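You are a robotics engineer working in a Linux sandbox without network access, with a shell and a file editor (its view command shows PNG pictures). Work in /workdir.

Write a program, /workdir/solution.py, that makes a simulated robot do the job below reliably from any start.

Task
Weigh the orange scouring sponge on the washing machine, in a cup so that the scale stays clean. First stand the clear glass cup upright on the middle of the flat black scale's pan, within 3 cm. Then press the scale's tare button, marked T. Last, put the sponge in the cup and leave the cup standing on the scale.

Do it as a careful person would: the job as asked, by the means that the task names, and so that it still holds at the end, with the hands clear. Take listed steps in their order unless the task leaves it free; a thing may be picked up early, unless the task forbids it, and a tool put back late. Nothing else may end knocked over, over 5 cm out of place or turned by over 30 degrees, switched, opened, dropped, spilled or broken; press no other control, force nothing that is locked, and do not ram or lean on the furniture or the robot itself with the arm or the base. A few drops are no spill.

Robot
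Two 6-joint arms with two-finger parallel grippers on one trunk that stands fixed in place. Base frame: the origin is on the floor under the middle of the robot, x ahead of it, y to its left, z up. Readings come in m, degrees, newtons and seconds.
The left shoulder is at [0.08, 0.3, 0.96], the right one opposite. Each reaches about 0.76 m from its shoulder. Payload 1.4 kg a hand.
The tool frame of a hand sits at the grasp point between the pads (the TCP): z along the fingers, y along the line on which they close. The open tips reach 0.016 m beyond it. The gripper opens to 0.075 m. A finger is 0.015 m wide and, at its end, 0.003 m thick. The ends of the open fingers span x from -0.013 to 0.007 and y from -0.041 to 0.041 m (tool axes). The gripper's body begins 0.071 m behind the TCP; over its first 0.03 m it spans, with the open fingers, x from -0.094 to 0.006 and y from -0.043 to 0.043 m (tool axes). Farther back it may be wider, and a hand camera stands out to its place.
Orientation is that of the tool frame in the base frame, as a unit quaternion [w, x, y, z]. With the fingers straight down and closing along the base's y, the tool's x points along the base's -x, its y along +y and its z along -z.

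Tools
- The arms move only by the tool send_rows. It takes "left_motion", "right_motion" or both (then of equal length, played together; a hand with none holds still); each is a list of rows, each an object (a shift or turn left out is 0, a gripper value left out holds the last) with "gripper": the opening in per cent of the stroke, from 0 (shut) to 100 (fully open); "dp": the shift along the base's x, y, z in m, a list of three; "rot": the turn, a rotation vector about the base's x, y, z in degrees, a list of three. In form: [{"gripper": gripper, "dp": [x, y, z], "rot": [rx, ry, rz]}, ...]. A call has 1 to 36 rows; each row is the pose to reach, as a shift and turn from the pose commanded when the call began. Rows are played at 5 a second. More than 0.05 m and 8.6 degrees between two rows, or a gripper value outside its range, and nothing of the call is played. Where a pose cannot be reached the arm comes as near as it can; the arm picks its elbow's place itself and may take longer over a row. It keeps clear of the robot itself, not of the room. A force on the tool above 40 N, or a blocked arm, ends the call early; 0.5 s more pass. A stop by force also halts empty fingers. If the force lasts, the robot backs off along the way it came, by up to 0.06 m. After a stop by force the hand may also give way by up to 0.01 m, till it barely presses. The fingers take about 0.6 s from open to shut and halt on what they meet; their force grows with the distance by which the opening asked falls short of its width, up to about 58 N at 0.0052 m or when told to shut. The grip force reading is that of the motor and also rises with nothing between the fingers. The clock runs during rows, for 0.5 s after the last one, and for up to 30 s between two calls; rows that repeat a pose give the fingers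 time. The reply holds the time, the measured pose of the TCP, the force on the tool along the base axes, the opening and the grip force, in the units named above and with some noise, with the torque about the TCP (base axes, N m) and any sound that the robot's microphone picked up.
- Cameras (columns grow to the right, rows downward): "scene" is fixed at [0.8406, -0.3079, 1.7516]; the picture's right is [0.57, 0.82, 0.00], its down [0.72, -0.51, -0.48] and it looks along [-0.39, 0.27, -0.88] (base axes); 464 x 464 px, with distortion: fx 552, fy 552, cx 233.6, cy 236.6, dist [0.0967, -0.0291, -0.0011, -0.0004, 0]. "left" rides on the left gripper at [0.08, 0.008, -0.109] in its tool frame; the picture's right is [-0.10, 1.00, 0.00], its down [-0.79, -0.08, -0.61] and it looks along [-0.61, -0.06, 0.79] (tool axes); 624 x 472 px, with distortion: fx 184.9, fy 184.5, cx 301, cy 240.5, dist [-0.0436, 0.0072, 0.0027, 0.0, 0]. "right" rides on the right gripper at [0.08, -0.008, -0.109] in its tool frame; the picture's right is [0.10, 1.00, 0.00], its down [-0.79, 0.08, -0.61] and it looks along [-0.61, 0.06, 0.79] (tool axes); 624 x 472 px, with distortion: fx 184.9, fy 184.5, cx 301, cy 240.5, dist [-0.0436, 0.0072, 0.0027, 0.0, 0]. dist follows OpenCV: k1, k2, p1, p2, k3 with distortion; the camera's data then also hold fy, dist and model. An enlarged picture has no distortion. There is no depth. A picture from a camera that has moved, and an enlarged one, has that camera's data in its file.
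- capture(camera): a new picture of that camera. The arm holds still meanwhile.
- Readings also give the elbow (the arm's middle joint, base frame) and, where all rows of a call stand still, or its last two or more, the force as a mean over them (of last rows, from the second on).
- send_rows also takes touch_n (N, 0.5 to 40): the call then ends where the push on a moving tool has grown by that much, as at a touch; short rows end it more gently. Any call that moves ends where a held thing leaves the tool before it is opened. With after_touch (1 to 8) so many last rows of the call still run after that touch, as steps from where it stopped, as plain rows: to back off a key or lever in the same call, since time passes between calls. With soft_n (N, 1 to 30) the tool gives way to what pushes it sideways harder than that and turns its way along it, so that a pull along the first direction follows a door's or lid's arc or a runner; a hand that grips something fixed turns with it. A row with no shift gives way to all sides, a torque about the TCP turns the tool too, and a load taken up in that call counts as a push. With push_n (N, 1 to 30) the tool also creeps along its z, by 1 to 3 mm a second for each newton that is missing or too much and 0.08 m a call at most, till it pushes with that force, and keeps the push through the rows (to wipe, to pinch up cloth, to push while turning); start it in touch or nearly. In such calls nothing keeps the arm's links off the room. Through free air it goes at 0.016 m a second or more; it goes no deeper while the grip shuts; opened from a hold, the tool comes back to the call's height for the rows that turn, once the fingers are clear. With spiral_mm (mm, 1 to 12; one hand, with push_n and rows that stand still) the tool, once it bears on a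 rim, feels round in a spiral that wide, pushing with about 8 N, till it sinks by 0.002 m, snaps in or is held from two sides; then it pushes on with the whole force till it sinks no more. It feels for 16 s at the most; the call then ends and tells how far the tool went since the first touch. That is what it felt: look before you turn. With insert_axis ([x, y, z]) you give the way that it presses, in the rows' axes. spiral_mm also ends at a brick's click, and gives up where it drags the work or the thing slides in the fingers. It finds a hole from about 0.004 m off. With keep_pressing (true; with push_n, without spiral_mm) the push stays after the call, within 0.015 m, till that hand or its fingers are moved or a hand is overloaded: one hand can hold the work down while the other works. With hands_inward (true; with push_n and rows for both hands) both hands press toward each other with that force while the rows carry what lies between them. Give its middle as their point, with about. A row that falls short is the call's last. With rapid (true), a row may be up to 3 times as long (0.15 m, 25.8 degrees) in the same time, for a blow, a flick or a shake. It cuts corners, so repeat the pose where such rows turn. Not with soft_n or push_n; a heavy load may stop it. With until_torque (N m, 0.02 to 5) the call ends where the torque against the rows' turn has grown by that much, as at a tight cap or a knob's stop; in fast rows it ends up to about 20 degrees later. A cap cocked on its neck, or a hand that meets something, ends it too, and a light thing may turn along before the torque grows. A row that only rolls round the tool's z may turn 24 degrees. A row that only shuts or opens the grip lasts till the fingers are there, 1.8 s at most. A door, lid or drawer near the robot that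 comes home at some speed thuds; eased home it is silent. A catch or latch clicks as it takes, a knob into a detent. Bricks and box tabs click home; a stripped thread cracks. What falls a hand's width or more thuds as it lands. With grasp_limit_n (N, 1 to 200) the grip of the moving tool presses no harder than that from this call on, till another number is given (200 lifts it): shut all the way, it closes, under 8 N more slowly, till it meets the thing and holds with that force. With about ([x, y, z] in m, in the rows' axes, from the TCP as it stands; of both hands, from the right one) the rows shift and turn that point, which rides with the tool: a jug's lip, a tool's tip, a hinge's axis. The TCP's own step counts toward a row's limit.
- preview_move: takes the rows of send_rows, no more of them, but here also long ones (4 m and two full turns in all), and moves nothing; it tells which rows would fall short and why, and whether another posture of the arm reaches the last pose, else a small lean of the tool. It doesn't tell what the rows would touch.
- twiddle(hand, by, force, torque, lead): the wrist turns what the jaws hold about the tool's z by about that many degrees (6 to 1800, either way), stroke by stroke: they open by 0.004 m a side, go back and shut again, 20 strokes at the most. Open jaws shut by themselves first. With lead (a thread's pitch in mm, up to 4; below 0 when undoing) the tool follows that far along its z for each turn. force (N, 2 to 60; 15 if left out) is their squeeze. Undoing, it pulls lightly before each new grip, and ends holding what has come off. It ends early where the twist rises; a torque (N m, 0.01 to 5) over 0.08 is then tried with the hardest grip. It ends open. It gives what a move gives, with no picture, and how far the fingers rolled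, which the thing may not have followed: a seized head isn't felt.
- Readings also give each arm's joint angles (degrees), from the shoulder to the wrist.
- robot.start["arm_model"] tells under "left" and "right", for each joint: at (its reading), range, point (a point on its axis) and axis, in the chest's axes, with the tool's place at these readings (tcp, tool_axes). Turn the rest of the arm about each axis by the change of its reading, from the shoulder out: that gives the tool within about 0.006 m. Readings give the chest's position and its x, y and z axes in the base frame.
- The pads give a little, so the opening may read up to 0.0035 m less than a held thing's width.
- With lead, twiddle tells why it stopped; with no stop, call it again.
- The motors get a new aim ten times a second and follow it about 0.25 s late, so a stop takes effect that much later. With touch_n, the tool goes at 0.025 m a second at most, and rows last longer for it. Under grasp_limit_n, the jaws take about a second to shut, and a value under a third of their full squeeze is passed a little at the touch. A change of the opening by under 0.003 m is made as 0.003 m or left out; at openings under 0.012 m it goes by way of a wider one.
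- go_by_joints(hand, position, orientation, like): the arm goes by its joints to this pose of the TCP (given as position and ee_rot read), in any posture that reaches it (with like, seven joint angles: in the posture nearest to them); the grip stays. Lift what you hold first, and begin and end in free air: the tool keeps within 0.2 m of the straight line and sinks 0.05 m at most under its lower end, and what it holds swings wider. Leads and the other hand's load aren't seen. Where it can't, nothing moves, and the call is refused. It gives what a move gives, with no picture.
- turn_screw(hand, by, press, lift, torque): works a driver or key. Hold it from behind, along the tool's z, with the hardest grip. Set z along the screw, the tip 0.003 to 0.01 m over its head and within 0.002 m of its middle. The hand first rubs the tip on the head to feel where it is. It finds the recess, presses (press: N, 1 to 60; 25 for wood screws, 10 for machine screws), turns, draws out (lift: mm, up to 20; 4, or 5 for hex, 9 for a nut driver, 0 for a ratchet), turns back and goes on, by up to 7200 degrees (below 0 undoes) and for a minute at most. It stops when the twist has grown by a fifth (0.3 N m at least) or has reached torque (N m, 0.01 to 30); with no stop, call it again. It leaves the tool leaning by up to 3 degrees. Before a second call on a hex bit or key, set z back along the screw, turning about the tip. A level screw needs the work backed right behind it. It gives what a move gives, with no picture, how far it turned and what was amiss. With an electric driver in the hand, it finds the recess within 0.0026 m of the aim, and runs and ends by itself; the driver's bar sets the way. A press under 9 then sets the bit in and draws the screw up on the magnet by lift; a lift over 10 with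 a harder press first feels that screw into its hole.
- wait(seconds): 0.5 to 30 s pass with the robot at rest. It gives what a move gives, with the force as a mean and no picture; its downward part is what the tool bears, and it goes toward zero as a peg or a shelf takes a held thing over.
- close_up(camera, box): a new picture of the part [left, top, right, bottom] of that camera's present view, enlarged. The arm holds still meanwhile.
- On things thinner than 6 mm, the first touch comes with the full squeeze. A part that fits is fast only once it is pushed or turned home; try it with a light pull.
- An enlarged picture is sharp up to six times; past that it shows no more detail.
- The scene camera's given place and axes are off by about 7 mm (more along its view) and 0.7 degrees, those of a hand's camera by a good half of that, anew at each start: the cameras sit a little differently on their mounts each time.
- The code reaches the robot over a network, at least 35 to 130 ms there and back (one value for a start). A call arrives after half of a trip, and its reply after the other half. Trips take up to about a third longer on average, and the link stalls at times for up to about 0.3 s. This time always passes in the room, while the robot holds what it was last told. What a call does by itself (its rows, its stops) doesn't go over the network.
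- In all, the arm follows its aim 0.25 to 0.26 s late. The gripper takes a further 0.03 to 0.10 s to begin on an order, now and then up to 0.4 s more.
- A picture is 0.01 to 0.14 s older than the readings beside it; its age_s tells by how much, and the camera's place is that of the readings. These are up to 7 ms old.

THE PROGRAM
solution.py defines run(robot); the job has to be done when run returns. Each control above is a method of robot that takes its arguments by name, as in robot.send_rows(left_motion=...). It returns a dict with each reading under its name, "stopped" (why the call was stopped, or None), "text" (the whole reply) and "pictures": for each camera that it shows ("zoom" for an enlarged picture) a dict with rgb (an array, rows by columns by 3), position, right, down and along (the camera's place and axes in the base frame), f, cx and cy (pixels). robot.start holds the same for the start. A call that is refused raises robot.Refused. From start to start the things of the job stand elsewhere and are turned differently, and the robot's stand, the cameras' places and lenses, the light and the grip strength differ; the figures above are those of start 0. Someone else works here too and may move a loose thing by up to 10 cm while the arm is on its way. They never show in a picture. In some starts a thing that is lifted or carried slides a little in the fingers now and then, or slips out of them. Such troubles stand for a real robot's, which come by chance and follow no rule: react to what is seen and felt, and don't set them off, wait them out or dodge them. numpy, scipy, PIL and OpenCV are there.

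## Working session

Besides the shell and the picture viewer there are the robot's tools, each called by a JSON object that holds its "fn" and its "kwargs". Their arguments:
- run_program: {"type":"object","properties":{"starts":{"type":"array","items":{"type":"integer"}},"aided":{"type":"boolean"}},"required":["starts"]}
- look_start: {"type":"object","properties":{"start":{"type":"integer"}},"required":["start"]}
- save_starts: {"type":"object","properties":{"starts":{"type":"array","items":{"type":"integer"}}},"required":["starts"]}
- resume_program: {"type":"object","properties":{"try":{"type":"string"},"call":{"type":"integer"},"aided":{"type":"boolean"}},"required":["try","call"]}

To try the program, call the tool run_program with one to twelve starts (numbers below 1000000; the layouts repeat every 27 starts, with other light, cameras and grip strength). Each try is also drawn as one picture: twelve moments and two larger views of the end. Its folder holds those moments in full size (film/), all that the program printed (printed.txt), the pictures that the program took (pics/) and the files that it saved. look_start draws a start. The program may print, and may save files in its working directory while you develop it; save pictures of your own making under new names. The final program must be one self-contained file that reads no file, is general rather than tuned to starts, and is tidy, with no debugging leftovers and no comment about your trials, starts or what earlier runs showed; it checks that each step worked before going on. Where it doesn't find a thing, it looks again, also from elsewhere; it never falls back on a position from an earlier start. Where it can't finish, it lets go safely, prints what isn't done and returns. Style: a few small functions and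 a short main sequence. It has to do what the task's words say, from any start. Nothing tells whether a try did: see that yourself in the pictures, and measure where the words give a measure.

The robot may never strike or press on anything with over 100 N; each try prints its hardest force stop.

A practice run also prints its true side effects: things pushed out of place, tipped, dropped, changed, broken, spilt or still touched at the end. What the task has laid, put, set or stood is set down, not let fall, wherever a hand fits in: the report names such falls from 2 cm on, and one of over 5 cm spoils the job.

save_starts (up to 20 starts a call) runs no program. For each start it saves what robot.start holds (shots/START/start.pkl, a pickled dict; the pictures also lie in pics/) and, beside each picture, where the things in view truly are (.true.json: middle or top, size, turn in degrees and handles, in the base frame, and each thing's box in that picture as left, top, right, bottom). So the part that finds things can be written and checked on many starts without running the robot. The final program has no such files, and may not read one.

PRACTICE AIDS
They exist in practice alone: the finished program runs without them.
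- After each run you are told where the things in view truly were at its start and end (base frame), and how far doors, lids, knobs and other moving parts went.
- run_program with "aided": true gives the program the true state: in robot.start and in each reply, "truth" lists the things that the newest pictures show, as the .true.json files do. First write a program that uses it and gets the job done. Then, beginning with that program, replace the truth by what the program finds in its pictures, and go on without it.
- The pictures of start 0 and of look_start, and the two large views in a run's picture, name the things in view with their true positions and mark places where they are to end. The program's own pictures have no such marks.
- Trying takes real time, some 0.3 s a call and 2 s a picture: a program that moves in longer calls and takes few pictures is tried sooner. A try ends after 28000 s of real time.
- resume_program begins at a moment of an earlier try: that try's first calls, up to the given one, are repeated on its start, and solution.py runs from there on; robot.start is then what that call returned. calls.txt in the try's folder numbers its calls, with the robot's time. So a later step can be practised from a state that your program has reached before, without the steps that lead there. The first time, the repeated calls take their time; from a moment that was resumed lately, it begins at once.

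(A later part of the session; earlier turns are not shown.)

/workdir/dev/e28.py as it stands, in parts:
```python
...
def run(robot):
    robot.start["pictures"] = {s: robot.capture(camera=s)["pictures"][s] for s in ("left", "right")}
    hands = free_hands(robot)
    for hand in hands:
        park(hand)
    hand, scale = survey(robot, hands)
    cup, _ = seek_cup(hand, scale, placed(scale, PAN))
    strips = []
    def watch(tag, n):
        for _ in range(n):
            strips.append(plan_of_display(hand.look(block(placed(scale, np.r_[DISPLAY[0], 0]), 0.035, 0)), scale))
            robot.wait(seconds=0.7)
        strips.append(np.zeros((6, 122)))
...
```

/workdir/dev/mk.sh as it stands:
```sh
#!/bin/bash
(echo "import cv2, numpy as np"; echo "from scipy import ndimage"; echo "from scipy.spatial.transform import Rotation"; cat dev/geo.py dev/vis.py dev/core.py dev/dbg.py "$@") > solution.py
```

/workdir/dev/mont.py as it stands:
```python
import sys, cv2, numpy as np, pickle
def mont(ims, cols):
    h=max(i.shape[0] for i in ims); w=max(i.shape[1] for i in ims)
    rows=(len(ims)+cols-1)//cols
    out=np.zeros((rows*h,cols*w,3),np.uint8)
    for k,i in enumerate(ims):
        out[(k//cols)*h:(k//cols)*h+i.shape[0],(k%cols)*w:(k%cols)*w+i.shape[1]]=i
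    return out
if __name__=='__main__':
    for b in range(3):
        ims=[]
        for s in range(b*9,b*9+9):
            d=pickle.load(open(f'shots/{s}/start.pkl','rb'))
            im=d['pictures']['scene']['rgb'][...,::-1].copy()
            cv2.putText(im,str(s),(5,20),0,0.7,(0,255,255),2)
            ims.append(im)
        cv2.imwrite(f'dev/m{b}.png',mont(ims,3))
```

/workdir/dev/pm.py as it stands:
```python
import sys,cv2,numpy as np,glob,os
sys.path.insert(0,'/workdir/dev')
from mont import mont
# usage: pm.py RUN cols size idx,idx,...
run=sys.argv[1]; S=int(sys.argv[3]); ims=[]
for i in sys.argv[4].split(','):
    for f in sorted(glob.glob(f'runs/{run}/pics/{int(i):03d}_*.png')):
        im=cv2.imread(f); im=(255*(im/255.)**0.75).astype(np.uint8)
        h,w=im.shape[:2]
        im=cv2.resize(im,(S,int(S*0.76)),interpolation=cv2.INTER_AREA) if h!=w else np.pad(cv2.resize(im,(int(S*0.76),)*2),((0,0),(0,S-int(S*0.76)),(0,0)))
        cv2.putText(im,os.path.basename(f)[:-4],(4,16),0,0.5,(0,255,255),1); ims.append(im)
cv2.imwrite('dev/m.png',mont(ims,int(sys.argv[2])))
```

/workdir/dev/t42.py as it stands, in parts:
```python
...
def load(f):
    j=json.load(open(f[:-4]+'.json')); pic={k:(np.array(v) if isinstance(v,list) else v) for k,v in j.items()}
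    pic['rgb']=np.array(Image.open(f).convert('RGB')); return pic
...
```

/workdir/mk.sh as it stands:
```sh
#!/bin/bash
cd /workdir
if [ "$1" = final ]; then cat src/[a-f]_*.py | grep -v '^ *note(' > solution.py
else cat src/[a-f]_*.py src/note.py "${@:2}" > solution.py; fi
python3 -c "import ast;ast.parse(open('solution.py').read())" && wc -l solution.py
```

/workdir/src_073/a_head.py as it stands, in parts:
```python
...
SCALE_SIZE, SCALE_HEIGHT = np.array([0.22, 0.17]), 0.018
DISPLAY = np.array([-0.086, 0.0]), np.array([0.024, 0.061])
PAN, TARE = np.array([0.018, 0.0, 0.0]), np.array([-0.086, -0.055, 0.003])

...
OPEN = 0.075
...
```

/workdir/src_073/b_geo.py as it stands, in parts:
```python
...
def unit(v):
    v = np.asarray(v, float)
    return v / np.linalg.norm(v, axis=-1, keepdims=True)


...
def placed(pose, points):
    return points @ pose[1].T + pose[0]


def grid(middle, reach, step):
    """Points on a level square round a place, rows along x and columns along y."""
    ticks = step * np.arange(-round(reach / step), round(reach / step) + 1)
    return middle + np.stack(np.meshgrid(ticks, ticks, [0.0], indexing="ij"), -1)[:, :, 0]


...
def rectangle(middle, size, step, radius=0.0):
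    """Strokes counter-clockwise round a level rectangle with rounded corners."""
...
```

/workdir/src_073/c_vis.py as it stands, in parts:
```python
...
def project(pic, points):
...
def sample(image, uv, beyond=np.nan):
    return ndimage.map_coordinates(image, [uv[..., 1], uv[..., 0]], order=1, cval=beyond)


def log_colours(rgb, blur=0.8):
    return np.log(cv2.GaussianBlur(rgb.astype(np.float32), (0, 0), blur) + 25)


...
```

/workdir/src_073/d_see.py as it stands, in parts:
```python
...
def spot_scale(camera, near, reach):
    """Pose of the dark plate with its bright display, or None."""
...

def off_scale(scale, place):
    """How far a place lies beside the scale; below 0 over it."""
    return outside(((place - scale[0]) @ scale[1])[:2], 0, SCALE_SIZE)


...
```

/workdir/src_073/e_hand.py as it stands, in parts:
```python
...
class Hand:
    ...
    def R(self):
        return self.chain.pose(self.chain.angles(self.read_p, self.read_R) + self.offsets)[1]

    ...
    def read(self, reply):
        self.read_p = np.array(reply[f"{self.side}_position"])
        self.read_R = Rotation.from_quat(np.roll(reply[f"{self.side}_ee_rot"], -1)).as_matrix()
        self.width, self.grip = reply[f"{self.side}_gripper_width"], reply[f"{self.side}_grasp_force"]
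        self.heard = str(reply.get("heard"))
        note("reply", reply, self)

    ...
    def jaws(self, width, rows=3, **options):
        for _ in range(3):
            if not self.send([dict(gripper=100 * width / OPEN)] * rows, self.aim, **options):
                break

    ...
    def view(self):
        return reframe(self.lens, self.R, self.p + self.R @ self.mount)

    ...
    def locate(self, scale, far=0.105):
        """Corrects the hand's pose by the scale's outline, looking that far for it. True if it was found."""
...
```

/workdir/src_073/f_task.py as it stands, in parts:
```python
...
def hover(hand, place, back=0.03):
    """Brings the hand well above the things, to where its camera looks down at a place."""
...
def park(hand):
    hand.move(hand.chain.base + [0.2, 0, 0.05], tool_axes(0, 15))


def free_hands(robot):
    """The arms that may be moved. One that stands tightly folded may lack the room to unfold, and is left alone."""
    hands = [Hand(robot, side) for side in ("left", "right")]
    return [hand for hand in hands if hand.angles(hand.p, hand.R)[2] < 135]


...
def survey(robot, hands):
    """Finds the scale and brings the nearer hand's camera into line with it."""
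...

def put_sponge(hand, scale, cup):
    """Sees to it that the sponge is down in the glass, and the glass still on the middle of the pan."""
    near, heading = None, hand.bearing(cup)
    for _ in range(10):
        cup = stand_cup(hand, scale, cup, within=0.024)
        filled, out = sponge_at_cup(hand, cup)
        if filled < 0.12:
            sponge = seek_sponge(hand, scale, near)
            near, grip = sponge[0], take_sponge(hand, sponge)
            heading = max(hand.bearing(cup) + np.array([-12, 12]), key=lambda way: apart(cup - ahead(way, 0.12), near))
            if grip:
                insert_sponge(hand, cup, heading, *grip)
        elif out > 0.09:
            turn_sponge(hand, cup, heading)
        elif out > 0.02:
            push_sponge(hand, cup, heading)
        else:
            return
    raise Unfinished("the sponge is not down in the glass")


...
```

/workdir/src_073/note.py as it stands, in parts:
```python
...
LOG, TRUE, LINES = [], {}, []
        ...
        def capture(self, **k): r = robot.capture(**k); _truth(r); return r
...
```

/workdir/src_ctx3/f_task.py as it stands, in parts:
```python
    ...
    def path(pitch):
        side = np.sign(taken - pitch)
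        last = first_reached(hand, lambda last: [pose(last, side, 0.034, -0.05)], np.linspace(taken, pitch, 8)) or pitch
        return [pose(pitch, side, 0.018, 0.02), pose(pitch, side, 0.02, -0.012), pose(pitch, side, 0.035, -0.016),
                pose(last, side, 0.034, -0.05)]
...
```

```bash
cd /workdir && cat runs/078_start331/notes.txt; cat runs/078_start331/trace.txt | cut -c1-200 | head; python3 dev/pm.py 078_start331 4 400 0,1,2,3,4,5,6,7,8,9,10,11,12; ls runs/078_start331/pics | grep png | tr '\n' ' '
```

```text
scale S 0.43 0.81 at 509,312,868
mount H 0.29 -5.11 -0.89 6.28
scale S 0.43 0.81 at 509,312,868
mount H 0.41 -3.56 -0.94 3.18
scale S 0.43 0.81 at 509,312,868
mount H 0.28 4.13 -2.71 -7.89
0 t137.5 p 258,300,1013 p-aim -239,-15,-13 load 0 dq [ -1.6 -50.8  58.3  -2.1  -1.1   0.1] q [  0. -20.  99.  86.  -0.   0.] J [0.0, -19.8, 0.0, 112.5, 72.2, 89.9, 0.0] w 50
0 t138.8 p 258,-300,1012 p-aim -4,1,2 load 0 dq [ 0.5 -1.   0.1  0.5 -0.4  0.2] q [  0. -20.  99.  85.  -0.   0.] J [0.3, -20.2, 0.0, 113.1, 71.7, 90.3, 0.1] w 75
1 t142.0 p 389,307,1032 p-aim 129,7,22 load 0 dq [  1.1  24.  -25.1  -4.    0.3  -0.1] q [ 1.  5. 74. 81.  0. -0.] J [-1.1, 4.5, 0.0, 88.1, 67.3, 90.2, 0.1] w 50
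2 t144.4 p 257,300,1011 p-aim -132,-9,-19 load 0 dq [ -1.8 -24.3  24.7   4.8   0.2  -0.1] q [ -0. -20.  99.  86.   0.  -0.] J [0.2, -19.8, 0.0, 113.0, 72.0, 90.1, 0.1] w 50
3 t147.4 p 353,340,1032 p-aim 93,40,22 load 0 dq [  7.7  16.6 -17.6  -4.2   0.    0.1] q [ 8. -3. 82. 81.  0.  0.] J [-7.7, -2.9, 0.0, 95.5, 67.2, 90.1, -0.1] w 50
4 t149.6 p 257,301,1012 p-aim -93,-39,-18 load 0 dq [ -7.7 -16.8  16.6   4.9   0.1   0.1] q [  0. -20.  99.  86.   0.   0.] J [-0.2, -20.2, 0.0, 112.9, 72.0, 90.1, -0.1] w 50
5 t153.0 p 420,277,1032 p-aim 160,-23,22 load 0 dq [ -3.7  31.3 -33.6  -2.5   0.    0.2] q [-4. 12. 66. 83.  0.  0.] J [3.6, 11.8, 0.0, 79.6, 68.8, 90.0, -0.3] w 50
6 t155.7 p 256,300,1012 p-aim -163,22,-18 load 0 dq [  3.4 -31.6  32.6   3.9   0.    0.1] q [ -0. -20.  99.  86.   0.   0.] J [0.2, -20.1, 0.0, 113.0, 72.1, 90.0, -0.3] w 50
112_zoom.png 113_left.png 114_right.png 117_scene.png 118_scene.png 120_zoom.png 122_scene.png 123_scene.png 125_zoom.png 127_scene.png 128_scene.png 130_zoom.png Traceback (most recent call last):
  File "/workdir/dev/pm.py", line 12, in <module>
    cv2.imwrite('dev/m.png',mont(ims,int(sys.argv[2])))
                            ~~~~^^^^^^^^^^^^^^^^^^^^^^
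  File "/workdir/dev/mont.py", line 3, in mont
    h=max(i.shape[0] for i in ims); w=max(i.shape[1] for i in ims)
ValueError: max() iterable argument is empty
```

View /workdir/dev/m.png

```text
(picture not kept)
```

```bash
cd /workdir && rm -f dev/m.png dev/m1.png && sed -i 's/^        park(hand)$/        park(hand); hand.jaws(OPEN)/' dev/e28.py && bash mk.sh dbg dev/e28.py
```

```text
1180 solution.py
```

{"fn": "resume_program", "kwargs": {"try": "073_start331", "call": 89, "aided": true}}

```text
start 331: the program ran to its end; ended at 217 s after 70 calls; force stops 0; side effects: none; picture: runs/079_start331/film.png
truly, at the start (base frame, m): tumbler middle [0.522, 0.509, 0.896], turned -66.0 degrees; kitchen scale pan top [0.528, 0.32, 0.868], turned -90.0 degrees; kitchen scale tare button middle [0.424, 0.265, 0.869], slid to -0.0 (shut 0.0, open 0.002); scouring sponge middle [0.534, 0.173, 0.884]; tumbler top [0.522, 0.509, 0.862], turned -66.0 degrees; washing machine programme dial middle [0.349, 0.305, 0.768], turned to 0.0 degrees (shut 0.0, open 300.0); kitchen scale middle [0.51, 0.32, 0.859], turned -90.0 degrees; detergent drawer middle [0.407, 0.503, 0.767], slid to -0.0 (shut 0.0, open 0.13); soap basket middle [0.535, 0.172, 0.88], turned -78.0 degrees; washing machine start button middle [0.353, 0.055, 0.776], slid to -0.0 (shut 0.0, open 0.004); hand soap bottle middle [0.58, 0.072, 0.922], turned -90.0 degrees; hand soap pump middle [0.58, 0.054, 1.025], slid to -0.0 (shut 0.0, open 0.013); washing powder box middle [0.667, 0.078, 0.956], turned -90.0 degrees; washing machine door middle [0.346, 0.304, 0.455], turned to -0.0 degrees (shut 0.0, open 92.0)
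truly, at the end (base frame, m): tumbler middle [0.543, 0.316, 0.914], turned -94.0 degrees; kitchen scale pan top [0.528, 0.32, 0.868], turned -90.0 degrees; kitchen scale tare button middle [0.424, 0.265, 0.869], slid to -0.0 (shut 0.0, open 0.002); scouring sponge middle [0.544, 0.316, 0.916]; tumbler top [0.543, 0.316, 0.88], turned -94.0 degrees; kitchen scale middle [0.51, 0.32, 0.859], turned -90.0 degrees; soap basket middle [0.535, 0.172, 0.88], turned -78.0 degrees; hand soap pump middle [0.58, 0.054, 1.025], slid to -0.0 (shut 0.0, open 0.013); hand soap bottle middle [0.58, 0.072, 0.922], turned -90.0 degrees; washing powder box middle [0.667, 0.078, 0.956], turned -90.0 degrees; washing machine programme dial middle [0.349, 0.305, 0.768], turned to 0.0 degrees (shut 0.0, open 300.0); detergent drawer middle [0.407, 0.503, 0.767], slid to -0.0 (shut 0.0, open 0.13); rag box middle [0.815, 0.165, 0.951], turned -90.0 degrees; large basin middle [0.801, 0.164, 1.213], turned -90.0 degrees; washing machine start button middle [0.353, 0.055, 0.776], slid to -0.0 (shut 0.0, open 0.004)
truly, parts that move: kitchen scale tare button slides from 0 (shut) to 2 (open) mm: -0 at the start, -0 to -0 on the way, -0 at the end; washing machine programme dial turns from 0 (shut) to 300 (open) degrees: 0 at the start, 0 to 0 on the way, 0 at the end; detergent drawer slides from 0 (shut) to 130 (open) mm: -0 at the start, -0 to -0 on the way, -0 at the end; washing machine start button slides from 0 (shut) to 4 (open) mm: -0 at the start, -0 to -0 on the way, -0 at the end; hand soap pump slides from 0 (shut) to 13 (open) mm: -0 at the start, -0 to -0 on the way, -0 at the end; washing machine door turns from 0 (shut) to 92 (open) degrees: -0 at the start, -0 to -0 on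 the way, -0 at the end
before sponge [0.533, 0.316, 0.923] cup [0.533, 0.316, 0.914]
[ WARN:0@30.188] global loadsave.cpp:1063 imwrite_ Unsupported depth image for selected encoder is fallbacked to CV_8U.
pressed 0.006 [0.534, 0.316, 0.914] -8,0,-17
after 0.006 sponge [0.534, 0.316, 0.916] cup [0.534, 0.316, 0.914]
pressed 0.012 [0.537, 0.316, 0.915] -4,-3,-16
after 0.012 sponge [0.538, 0.316, 0.916] cup [0.537, 0.316, 0.914]
pressed 0.018 [0.543, 0.316, 0.915] -2,-1,-17
after 0.018 sponge [0.544, 0.316, 0.916] cup [0.543, 0.316, 0.914]
```

```bash
cd /workdir && cp final_073.py solution.py && d=$(ls -d runs/* | tail -1) && echo $d && cat $d/notes.txt | cut -c1-160 && python3 -c "
import cv2;im=cv2.imread('$d/strips.png');cv2.imwrite('dev/m1.png',cv2.resize(im,None,fx=1.5,fy=1.5))"
```

```text
runs/079_start331
scale S 0.43 0.81 at 509,312,868
mount H 0.96 2.64 -7.46 5.8
locate H 0.83 162.0 4.41 8.73 -1.08 0.63 -0.29 0.48
locate H 0.81 162.0 -2.37 -0.43 -0.12 0.27 -0.35 -0.03
cup H 0.62 152.0 at 530,310,871 err -3,-6,3 tilt 0
cup H 0.61 112.0 at 529,308,870 err -4,-8,2 tilt 0
cup H 0.63 108.0 at 533,307,869 err 0,-9,1 tilt 0
locate H 0.77 150.0 -1.56 -0.28 0.89 0.31 0.13 -0.23
cup H 0.58 152.0 at 536,308,865 err 2,-8,-3 tilt 0
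cup H 0.58 111.0 at 529,310,870 err -5,-6,2 tilt 0
cup H 0.62 106.0 at 529,310,871 err -5,-6,3 tilt 0
locate H 0.83 144.0 5.84 -2.05 -6.3 -0.08 -0.13 0.09
cup H 0.58 152.0 at 534,310,871 err -3,-6,3 tilt 0
cup H 0.61 111.0 at 534,309,870 err -3,-7,2 tilt 0
cup H 0.63 106.0 at 537,309,870 err 0,-7,2 tilt 0
locate H 0.76 147.0 -3.66 2.36 0.67 -0.14 -0.18 0.11
cup H 0.58 152.0 at 542,309,870 err -1,-7,2 tilt 0
```

View /workdir/dev/m1.png

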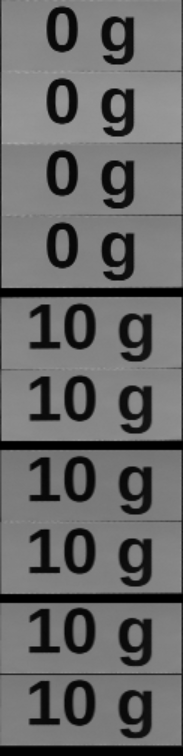

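```bash
cd /workdir
python3 - <<'E'
p='src/d_see.py'; s=open(p).read()
new='''def reads_zero(camera, scale):
    """Whether the writing on the scale's display is just as wide as "0 g"."""
    step = 0.0005
    band = placed(scale, np.r_[DISPLAY[0], 0] + grid(0, 0.026, step)[44:61])
    pic = camera.look(band)
    shade = sample(log_colours(pic["rgb"]).mean(2), project(pic, band), 0).min(0)
    width = step * np.ptp(np.flatnonzero(shade <= (shade.min() + shade.max()) / 2))
    note("display", pic, camera, None, 1000 * width)
    return abs(width - ZERO_WIDTH) < 0.004


def off_scale('''
assert s.count('def off_scale(')==1
open(p,'w').write(s.replace('def off_scale(',new))
p='src/a_head.py'; s=open(p).read()
old="DISPLAY = np.array([-0.086, 0.0]), np.array([0.024, 0.061])\n"
assert old in s
open(p,'w').write(s.replace(old,old+'ZERO_WIDTH = 0.029  # of "0 g" on the display\n'))
p='src/f_task.py'; s=open(p).read()
s=s.replace('''def put_sponge(hand, scale, cup):
    """Sees to it that the sponge is down in the glass, and the glass still on the middle of the pan."""''','''def shows_weight(hand, scale):
    """Looks at the display from where the whole scale is in view. False if it still shows the tared zero."""
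    hover(hand, scale[0], 0.12)
    hand.locate(scale)
    return not reads_zero(hand, scale)


def put_sponge(hand, scale, cup):
    """Sees to it that the sponge is down in the glass and weighed, and the glass still on the middle of the pan."""''')
s=s.replace("        elif out > 0.02:\n","        elif out > 0.02 or not shows_weight(hand, scale):\n")
s=s.replace('"the sponge is not down in the glass"','"the sponge is not down in the glass with its weight on the display"')
open(p,'w').write(s)
E
cat src/[a-f]_*.py > dev/cur.py
cat > dev/t44.py <<'E'
import sys,glob,json,os,cv2,numpy as np
sys.path.insert(0,'dev')
import cur as S
from mont import mont
from multiprocessing import Pool
W=[]
def note(tag,pic,cam,place=None,*v):
    if tag=='display': W.append(v[0])
S.note=note
def one(f):
    j=json.load(open(f[:-4]+'.json'))
    pic={k:(np.array(v) if isinstance(v,list) else v) for k,v in j.items()}
    pic['rgb']=cv2.imread(f)[...,::-1].copy()
    class C:
        def look(s,p=None): return pic
    near=pic['position']+np.r_[S.unit(pic['down'][:2])*0.1,0]
    try: sc=S.spot_scale(C(),near,0.15)
    except Exception as e: return None
    if sc is None: return None
    uv=S.project(pic,S.placed(sc,S.rectangle(*S.DISPLAY,0.01).reshape(-1,3)))
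    if uv.min()<2: return None
    z=S.reads_zero(C(),sc)
    band=S.placed(sc,np.r_[S.DISPLAY[0],0]+S.grid(0,0.035,0.0007)[30:71])[::-1,::-1]
    im=S.sample(pic['rgb'].mean(2),S.project(pic,band),0)
    return W[-1],bool(z),np.clip(im*200/np.percentile(im,90),0,255).astype(np.uint8)
if __name__=='__main__':
    fs=[]
    for d in sorted(glob.glob('runs/0[4-7]*')):
        try:
            if 'Done: the sponge' not in open(d+'/printed.txt').read(): continue
        except Exception: continue
        h=[f for f in sorted(glob.glob(d+'/pics/*.png')) if f.endswith(('left.png','right.png'))]
        fs+=[h[-1],h[-3]]
    with Pool(4) as p: R=[r for r in p.map(one,fs) if r]
    R.sort(key=lambda r:r[0]); print(len(fs),len(R),[round(r[0],1) for r in R])
    ims=[]
    for w,z,im in R:
        im=np.pad(cv2.cvtColor(im,cv2.COLOR_GRAY2BGR),((14,0),(0,4),(0,0)))
        cv2.putText(im,f'{w:.1f} {"ZERO" if z else ""}',(2,11),0,0.4,(0,255,255),1); ims.append(im)
    cv2.imwrite('dev/m1.png',mont(ims,12))
E
head -c 600 runs/073_start331/pics/106_left.json; echo; OMP_NUM_THREADS=1 timeout 500 python3 dev/t44.py
```

```text
{"position": [0.3838, 0.3176, 1.0994], "right": [0.0576, 0.997, 0.0516], "down": [0.5277, -0.0742, 0.8462], "along": [0.8475, -0.0215, -0.5304], "f": 184.9, "cx": 301.0, "cy": 240.5, "fy": 184.5, "dist": [-0.0436, 0.0072, 0.0027, 0.0, 0], "model": "radial", "age_s": 0.116}
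146 85 [np.float64(26.5), np.float64(27.0), np.float64(27.0), np.float64(27.0), np.float64(27.0), np.float64(27.0), np.float64(27.0), np.float64(27.5), np.float64(27.5), np.float64(27.5), np.float64(27.5), np.float64(27.5), np.float64(27.5), np.float64(27.5), np.float64(27.5), np.float64(27.5), np.float64(28.0), np.float64(28.0), np.float64(28.0), np.float64(28.0), np.float64(28.0), np.float64(28.0), np.float64(28.0), np.float64(28.0), np.float64(28.0), np.float64(28.0), np.float64(28.0), np.float64(28.0), np.float64(28.0), np.float64(28.5), np.float64(28.5), np.float64(28.5), np.float64(28.5), np.float64(28.5), np.float64(28.5), np.float64(28.5), np.float64(28.5), np.float64(29.0), np.float64(29.0), np.float64(29.0), np.float64(29.0), np.float64(29.0), np.float64(30.5), np.float64(31.5), np.float64(31.5), np.float64(32.5), np.float64(36.5), np.float64(36.5), np.float64(37.0), np.float64(37.0), np.float64(37.5), np.float64(37.5), np.float64(37.5), np.float64(37.5), np.float64(37.5), np.float64(37.5), np.float64(37.5), np.float64(38.0), np.float64(38.0), np.float64(38.0), np.float64(38.0), np.float64(38.0), np.float64(38.5), np.float64(38.5), np.float64(38.5), np.float64(38.5), np.float64(38.5), np.float64(38.5), np.float64(38.5), np.float64(38.5), np.float64(38.5), np.float64(38.5), np.float64(38.5), np.float64(39.0), np.float64(39.0), np.float64(39.0), np.float64(39.0), np.float64(39.0), np.float64(39.0), np.float64(39.0), np.float64(39.0), np.float64(39.5), np.float64(39.5), np.float64(39.5), np.float64(40.0)]
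```

View /workdir/dev/m1.png

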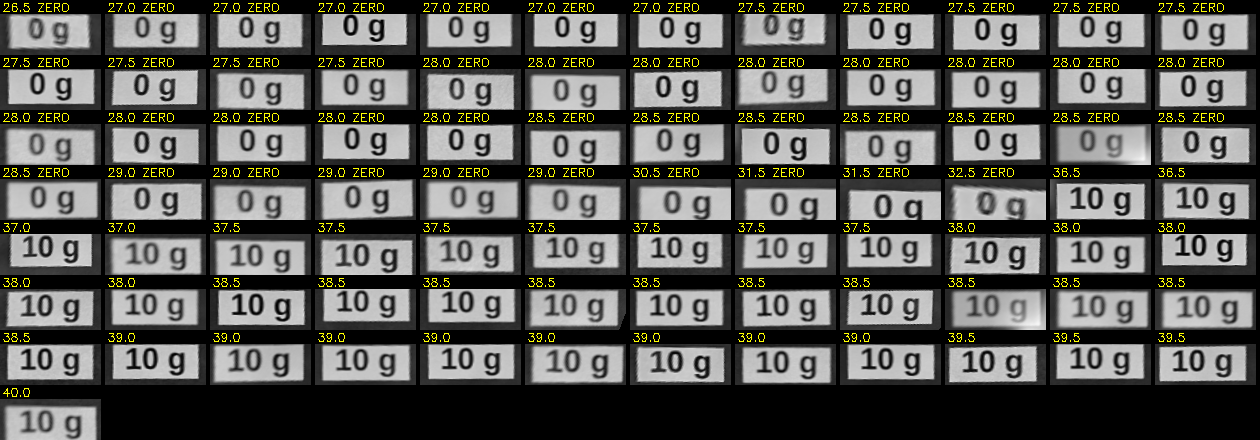

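```bash
cd /workdir && cat > dev/e29.py <<'E'


def run(robot):
    robot.start["pictures"] = {s: robot.capture(camera=s)["pictures"][s] for s in ("left", "right")}
    hands = free_hands(robot)
    for hand in hands:
        park(hand); hand.jaws(OPEN)
    hand, scale = survey(robot, hands)
    put_sponge(hand, scale, placed(scale, PAN))
    park(hand)
    print("\n".join(l for l in LINES if l.startswith(("display", "poke", "fill"))))
E
bash mk.sh dbg dev/e29.py
python3 - <<'E'
import json,glob
for s,ids in ((333,('093','120')),(329,('061',)),(324,('147',)),(334,('159',))):
    for i in ids:
        j=json.load(open(glob.glob(f'runs/073_start{s}/pics/{i}_right.json')[0])); print(s,i,j['position'],j['along'])
E
python3 dev/pm.py 073_start333 3 520 52,59,76,93,94,103
```

```text
1169 solution.py
333 093 [0.5009, -0.2318, 0.9794] [0.9361, 0.2977, 0.1871]
333 120 [0.4991, -0.2261, 1.0186] [0.9293, 0.2889, -0.23]
329 061 [0.4927, -0.232, 0.9593] [0.9446, 0.3194, 0.0761]
324 147 [0.494, -0.2248, 0.9514] [0.9292, 0.3369, 0.1525]
334 159 [0.4629, 0.0536, 0.9606] [0.6411, 0.7271, 0.2458]
```

{"fn": "resume_program", "kwargs": {"try": "073_start331", "call": 89, "aided": true}}

```text
start 331: the program ran to its end; ended at 175 s after 36 calls; force stops 0; side effects: none; picture: runs/080_start331/film.png
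truly, at the start (base frame, m): tumbler middle [0.522, 0.509, 0.896], turned -66.0 degrees; kitchen scale pan top [0.528, 0.32, 0.868], turned -90.0 degrees; kitchen scale tare button middle [0.424, 0.265, 0.869], slid to -0.0 (shut 0.0, open 0.002); scouring sponge middle [0.534, 0.173, 0.884]; tumbler top [0.522, 0.509, 0.862], turned -66.0 degrees; washing machine programme dial middle [0.349, 0.305, 0.768], turned to 0.0 degrees (shut 0.0, open 300.0); kitchen scale middle [0.51, 0.32, 0.859], turned -90.0 degrees; detergent drawer middle [0.407, 0.503, 0.767], slid to -0.0 (shut 0.0, open 0.13); soap basket middle [0.535, 0.172, 0.88], turned -78.0 degrees; washing machine start button middle [0.353, 0.055, 0.776], slid to -0.0 (shut 0.0, open 0.004); hand soap bottle middle [0.58, 0.072, 0.922], turned -90.0 degrees; hand soap pump middle [0.58, 0.054, 1.025], slid to -0.0 (shut 0.0, open 0.013); washing powder box middle [0.667, 0.078, 0.956], turned -90.0 degrees; washing machine door middle [0.346, 0.304, 0.455], turned to -0.0 degrees (shut 0.0, open 92.0)
truly, at the end (base frame, m): tumbler middle [0.533, 0.316, 0.914], turned -93.0 degrees; kitchen scale pan top [0.528, 0.32, 0.868], turned -90.0 degrees; kitchen scale tare button middle [0.424, 0.265, 0.869], slid to -0.0 (shut 0.0, open 0.002); scouring sponge middle [0.533, 0.316, 0.915]; tumbler top [0.533, 0.316, 0.88], turned -93.0 degrees; washing machine programme dial middle [0.349, 0.305, 0.768], turned to 0.0 degrees (shut 0.0, open 300.0); kitchen scale middle [0.51, 0.32, 0.859], turned -90.0 degrees; soap basket middle [0.535, 0.172, 0.88], turned -78.0 degrees; detergent drawer middle [0.407, 0.503, 0.767], slid to -0.0 (shut 0.0, open 0.13); washing machine start button middle [0.353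, 0.055, 0.776], slid to -0.0 (shut 0.0, open 0.004); hand soap pump middle [0.58, 0.054, 1.025], slid to -0.0 (shut 0.0, open 0.013); hand soap bottle middle [0.58, 0.072, 0.922], turned -90.0 degrees
truly, parts that move: kitchen scale tare button slides from 0 (shut) to 2 (open) mm: -0 at the start, -0 to -0 on the way, -0 at the end; washing machine programme dial turns from 0 (shut) to 300 (open) degrees: 0 at the start, 0 to 0 on the way, 0 at the end; detergent drawer slides from 0 (shut) to 130 (open) mm: -0 at the start, -0 to -0 on the way, -0 at the end; washing machine start button slides from 0 (shut) to 4 (open) mm: -0 at the start, -0 to -0 on the way, -0 at the end; hand soap pump slides from 0 (shut) to 13 (open) mm: -0 at the start, -0 to -0 on the way, -0 at the end; washing machine door turns from 0 (shut) to 92 (open) degrees: -0 at the start, -0 to -0 on the way, -0 at the end
fill H 0.36 0.0 | sp 0,0,-37 top -2 cup 533,316,914 0
display H 28.5
poke H off -7,0,-11 w 16 g 0.1 F [-0. -0.  1.] L -300 | sp 1,0,-46 top -10 cup 533,316,914 0
fill H 0.38 0.0 | sp 0,0,-45 top -9 cup 533,316,914 0
display H 40.5
```

```bash
cd /workdir && cp final_073.py solution.py; ls runs/073_start333/pics | grep png | tr '\n' ' ' | cut -c1-700
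```

```text
000_left.png 000_right.png 000_scene.png 003_scene.png 004_scene.png 006_zoom.png 007_right.png 008_scene.png 009_zoom.png 010_zoom.png 012_right.png 014_zoom.png 021_zoom.png 022_zoom.png 025_zoom.png 026_zoom.png 028_zoom.png 029_zoom.png 034_zoom.png 035_zoom.png 052_right.png 053_zoom.png 058_zoom.png 059_zoom.png 076_right.png 077_zoom.png 084_zoom.png 085_zoom.png 093_right.png 094_zoom.png 103_right.png 104_zoom.png 105_zoom.png 106_zoom.png 113_zoom.png 114_zoom.png 120_right.png 121_zoom.png 130_right.png 131_zoom.png 135_right.png 145_right.png 146_zoom.png 147_zoom.png 149_scene.png 150_zoom.png 152_zoom.png 157_zoom.png 167_zoom.png 168_zoom.png 177_right.png 178_zoom.png 179_zoo
```

View /workdir/dev/m.png

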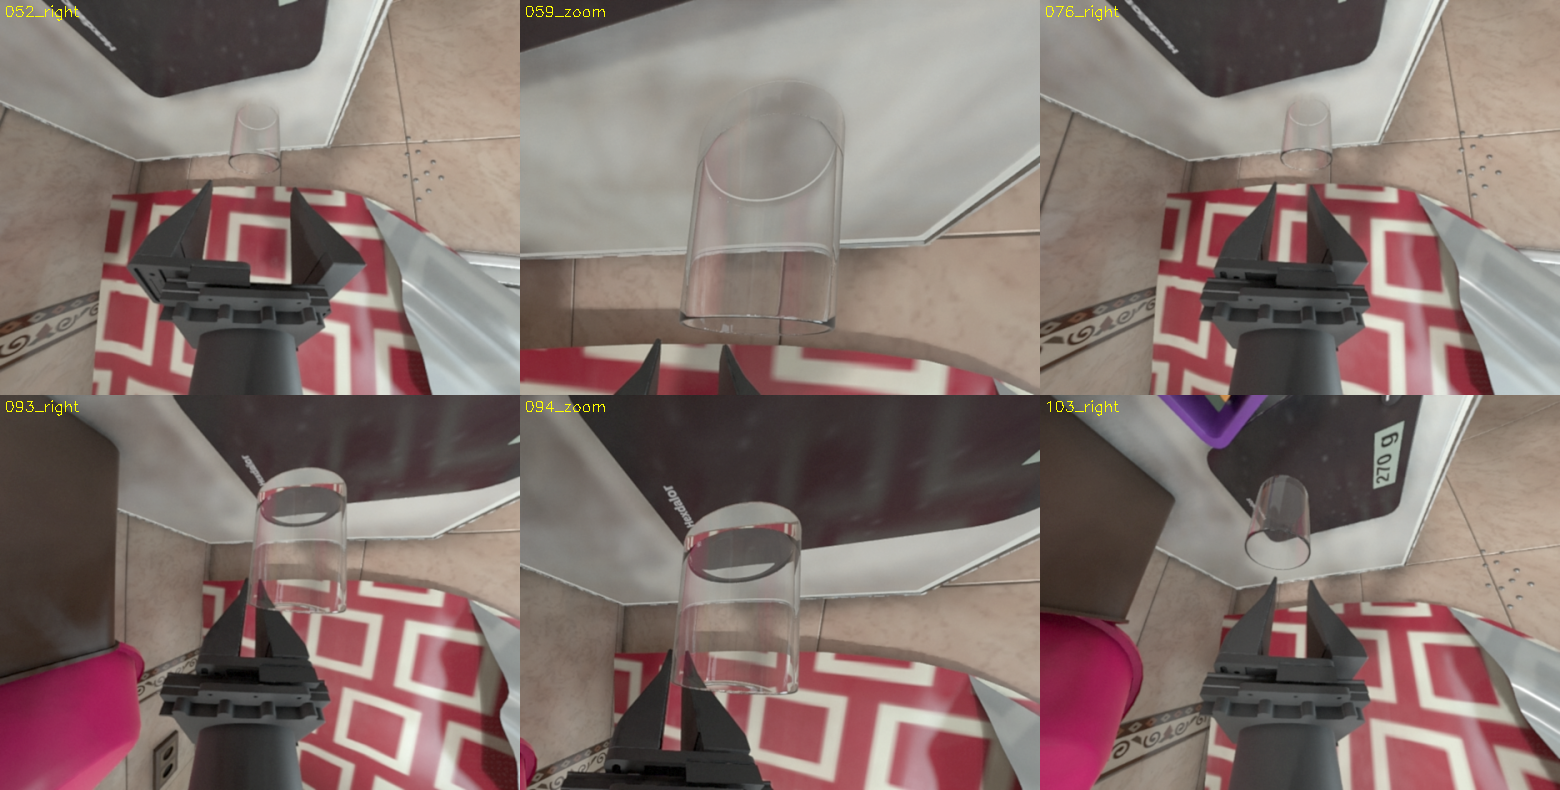

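```bash
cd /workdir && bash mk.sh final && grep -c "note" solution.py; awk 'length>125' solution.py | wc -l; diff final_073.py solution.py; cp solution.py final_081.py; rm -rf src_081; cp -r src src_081
```

```text
1079 solution.py
0
0
13a14
> ZERO_WIDTH = 0.029  # of "0 g" on the display
261a263,272
> def reads_zero(camera, scale):
>     """Whether the writing on the scale's display is just as wide as "0 g"."""
>     step = 0.0005
>     band = placed(scale, np.r_[DISPLAY[0], 0] + grid(0, 0.026, step)[44:61])
>     pic = camera.look(band)
>     shade = sample(log_colours(pic["rgb"]).mean(2), project(pic, band), 0).min(0)
>     width = step * np.ptp(np.flatnonzero(shade <= (shade.min() + shade.max()) / 2))
>     return abs(width - ZERO_WIDTH) < 0.004
> 
> 
1011a1023,1029
> def shows_weight(hand, scale):
>     """Looks at the display from where the whole scale is in view. False if it still shows the tared zero."""
>     hover(hand, scale[0], 0.12)
>     hand.locate(scale)
>     return not reads_zero(hand, scale)
> 
> 
1013c1031
<     """Sees to it that the sponge is down in the glass, and the glass still on the middle of the pan."""
---
>     """Sees to it that the sponge is down in the glass and weighed, and the glass still on the middle of the pan."""
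1026c1044
<         elif out > 0.02:
---
>         elif out > 0.02 or not shows_weight(hand, scale):
1030c1048
<     raise Unfinished("the sponge is not down in the glass")
---
>     raise Unfinished("the sponge is not down in the glass with its weight on the display")
```

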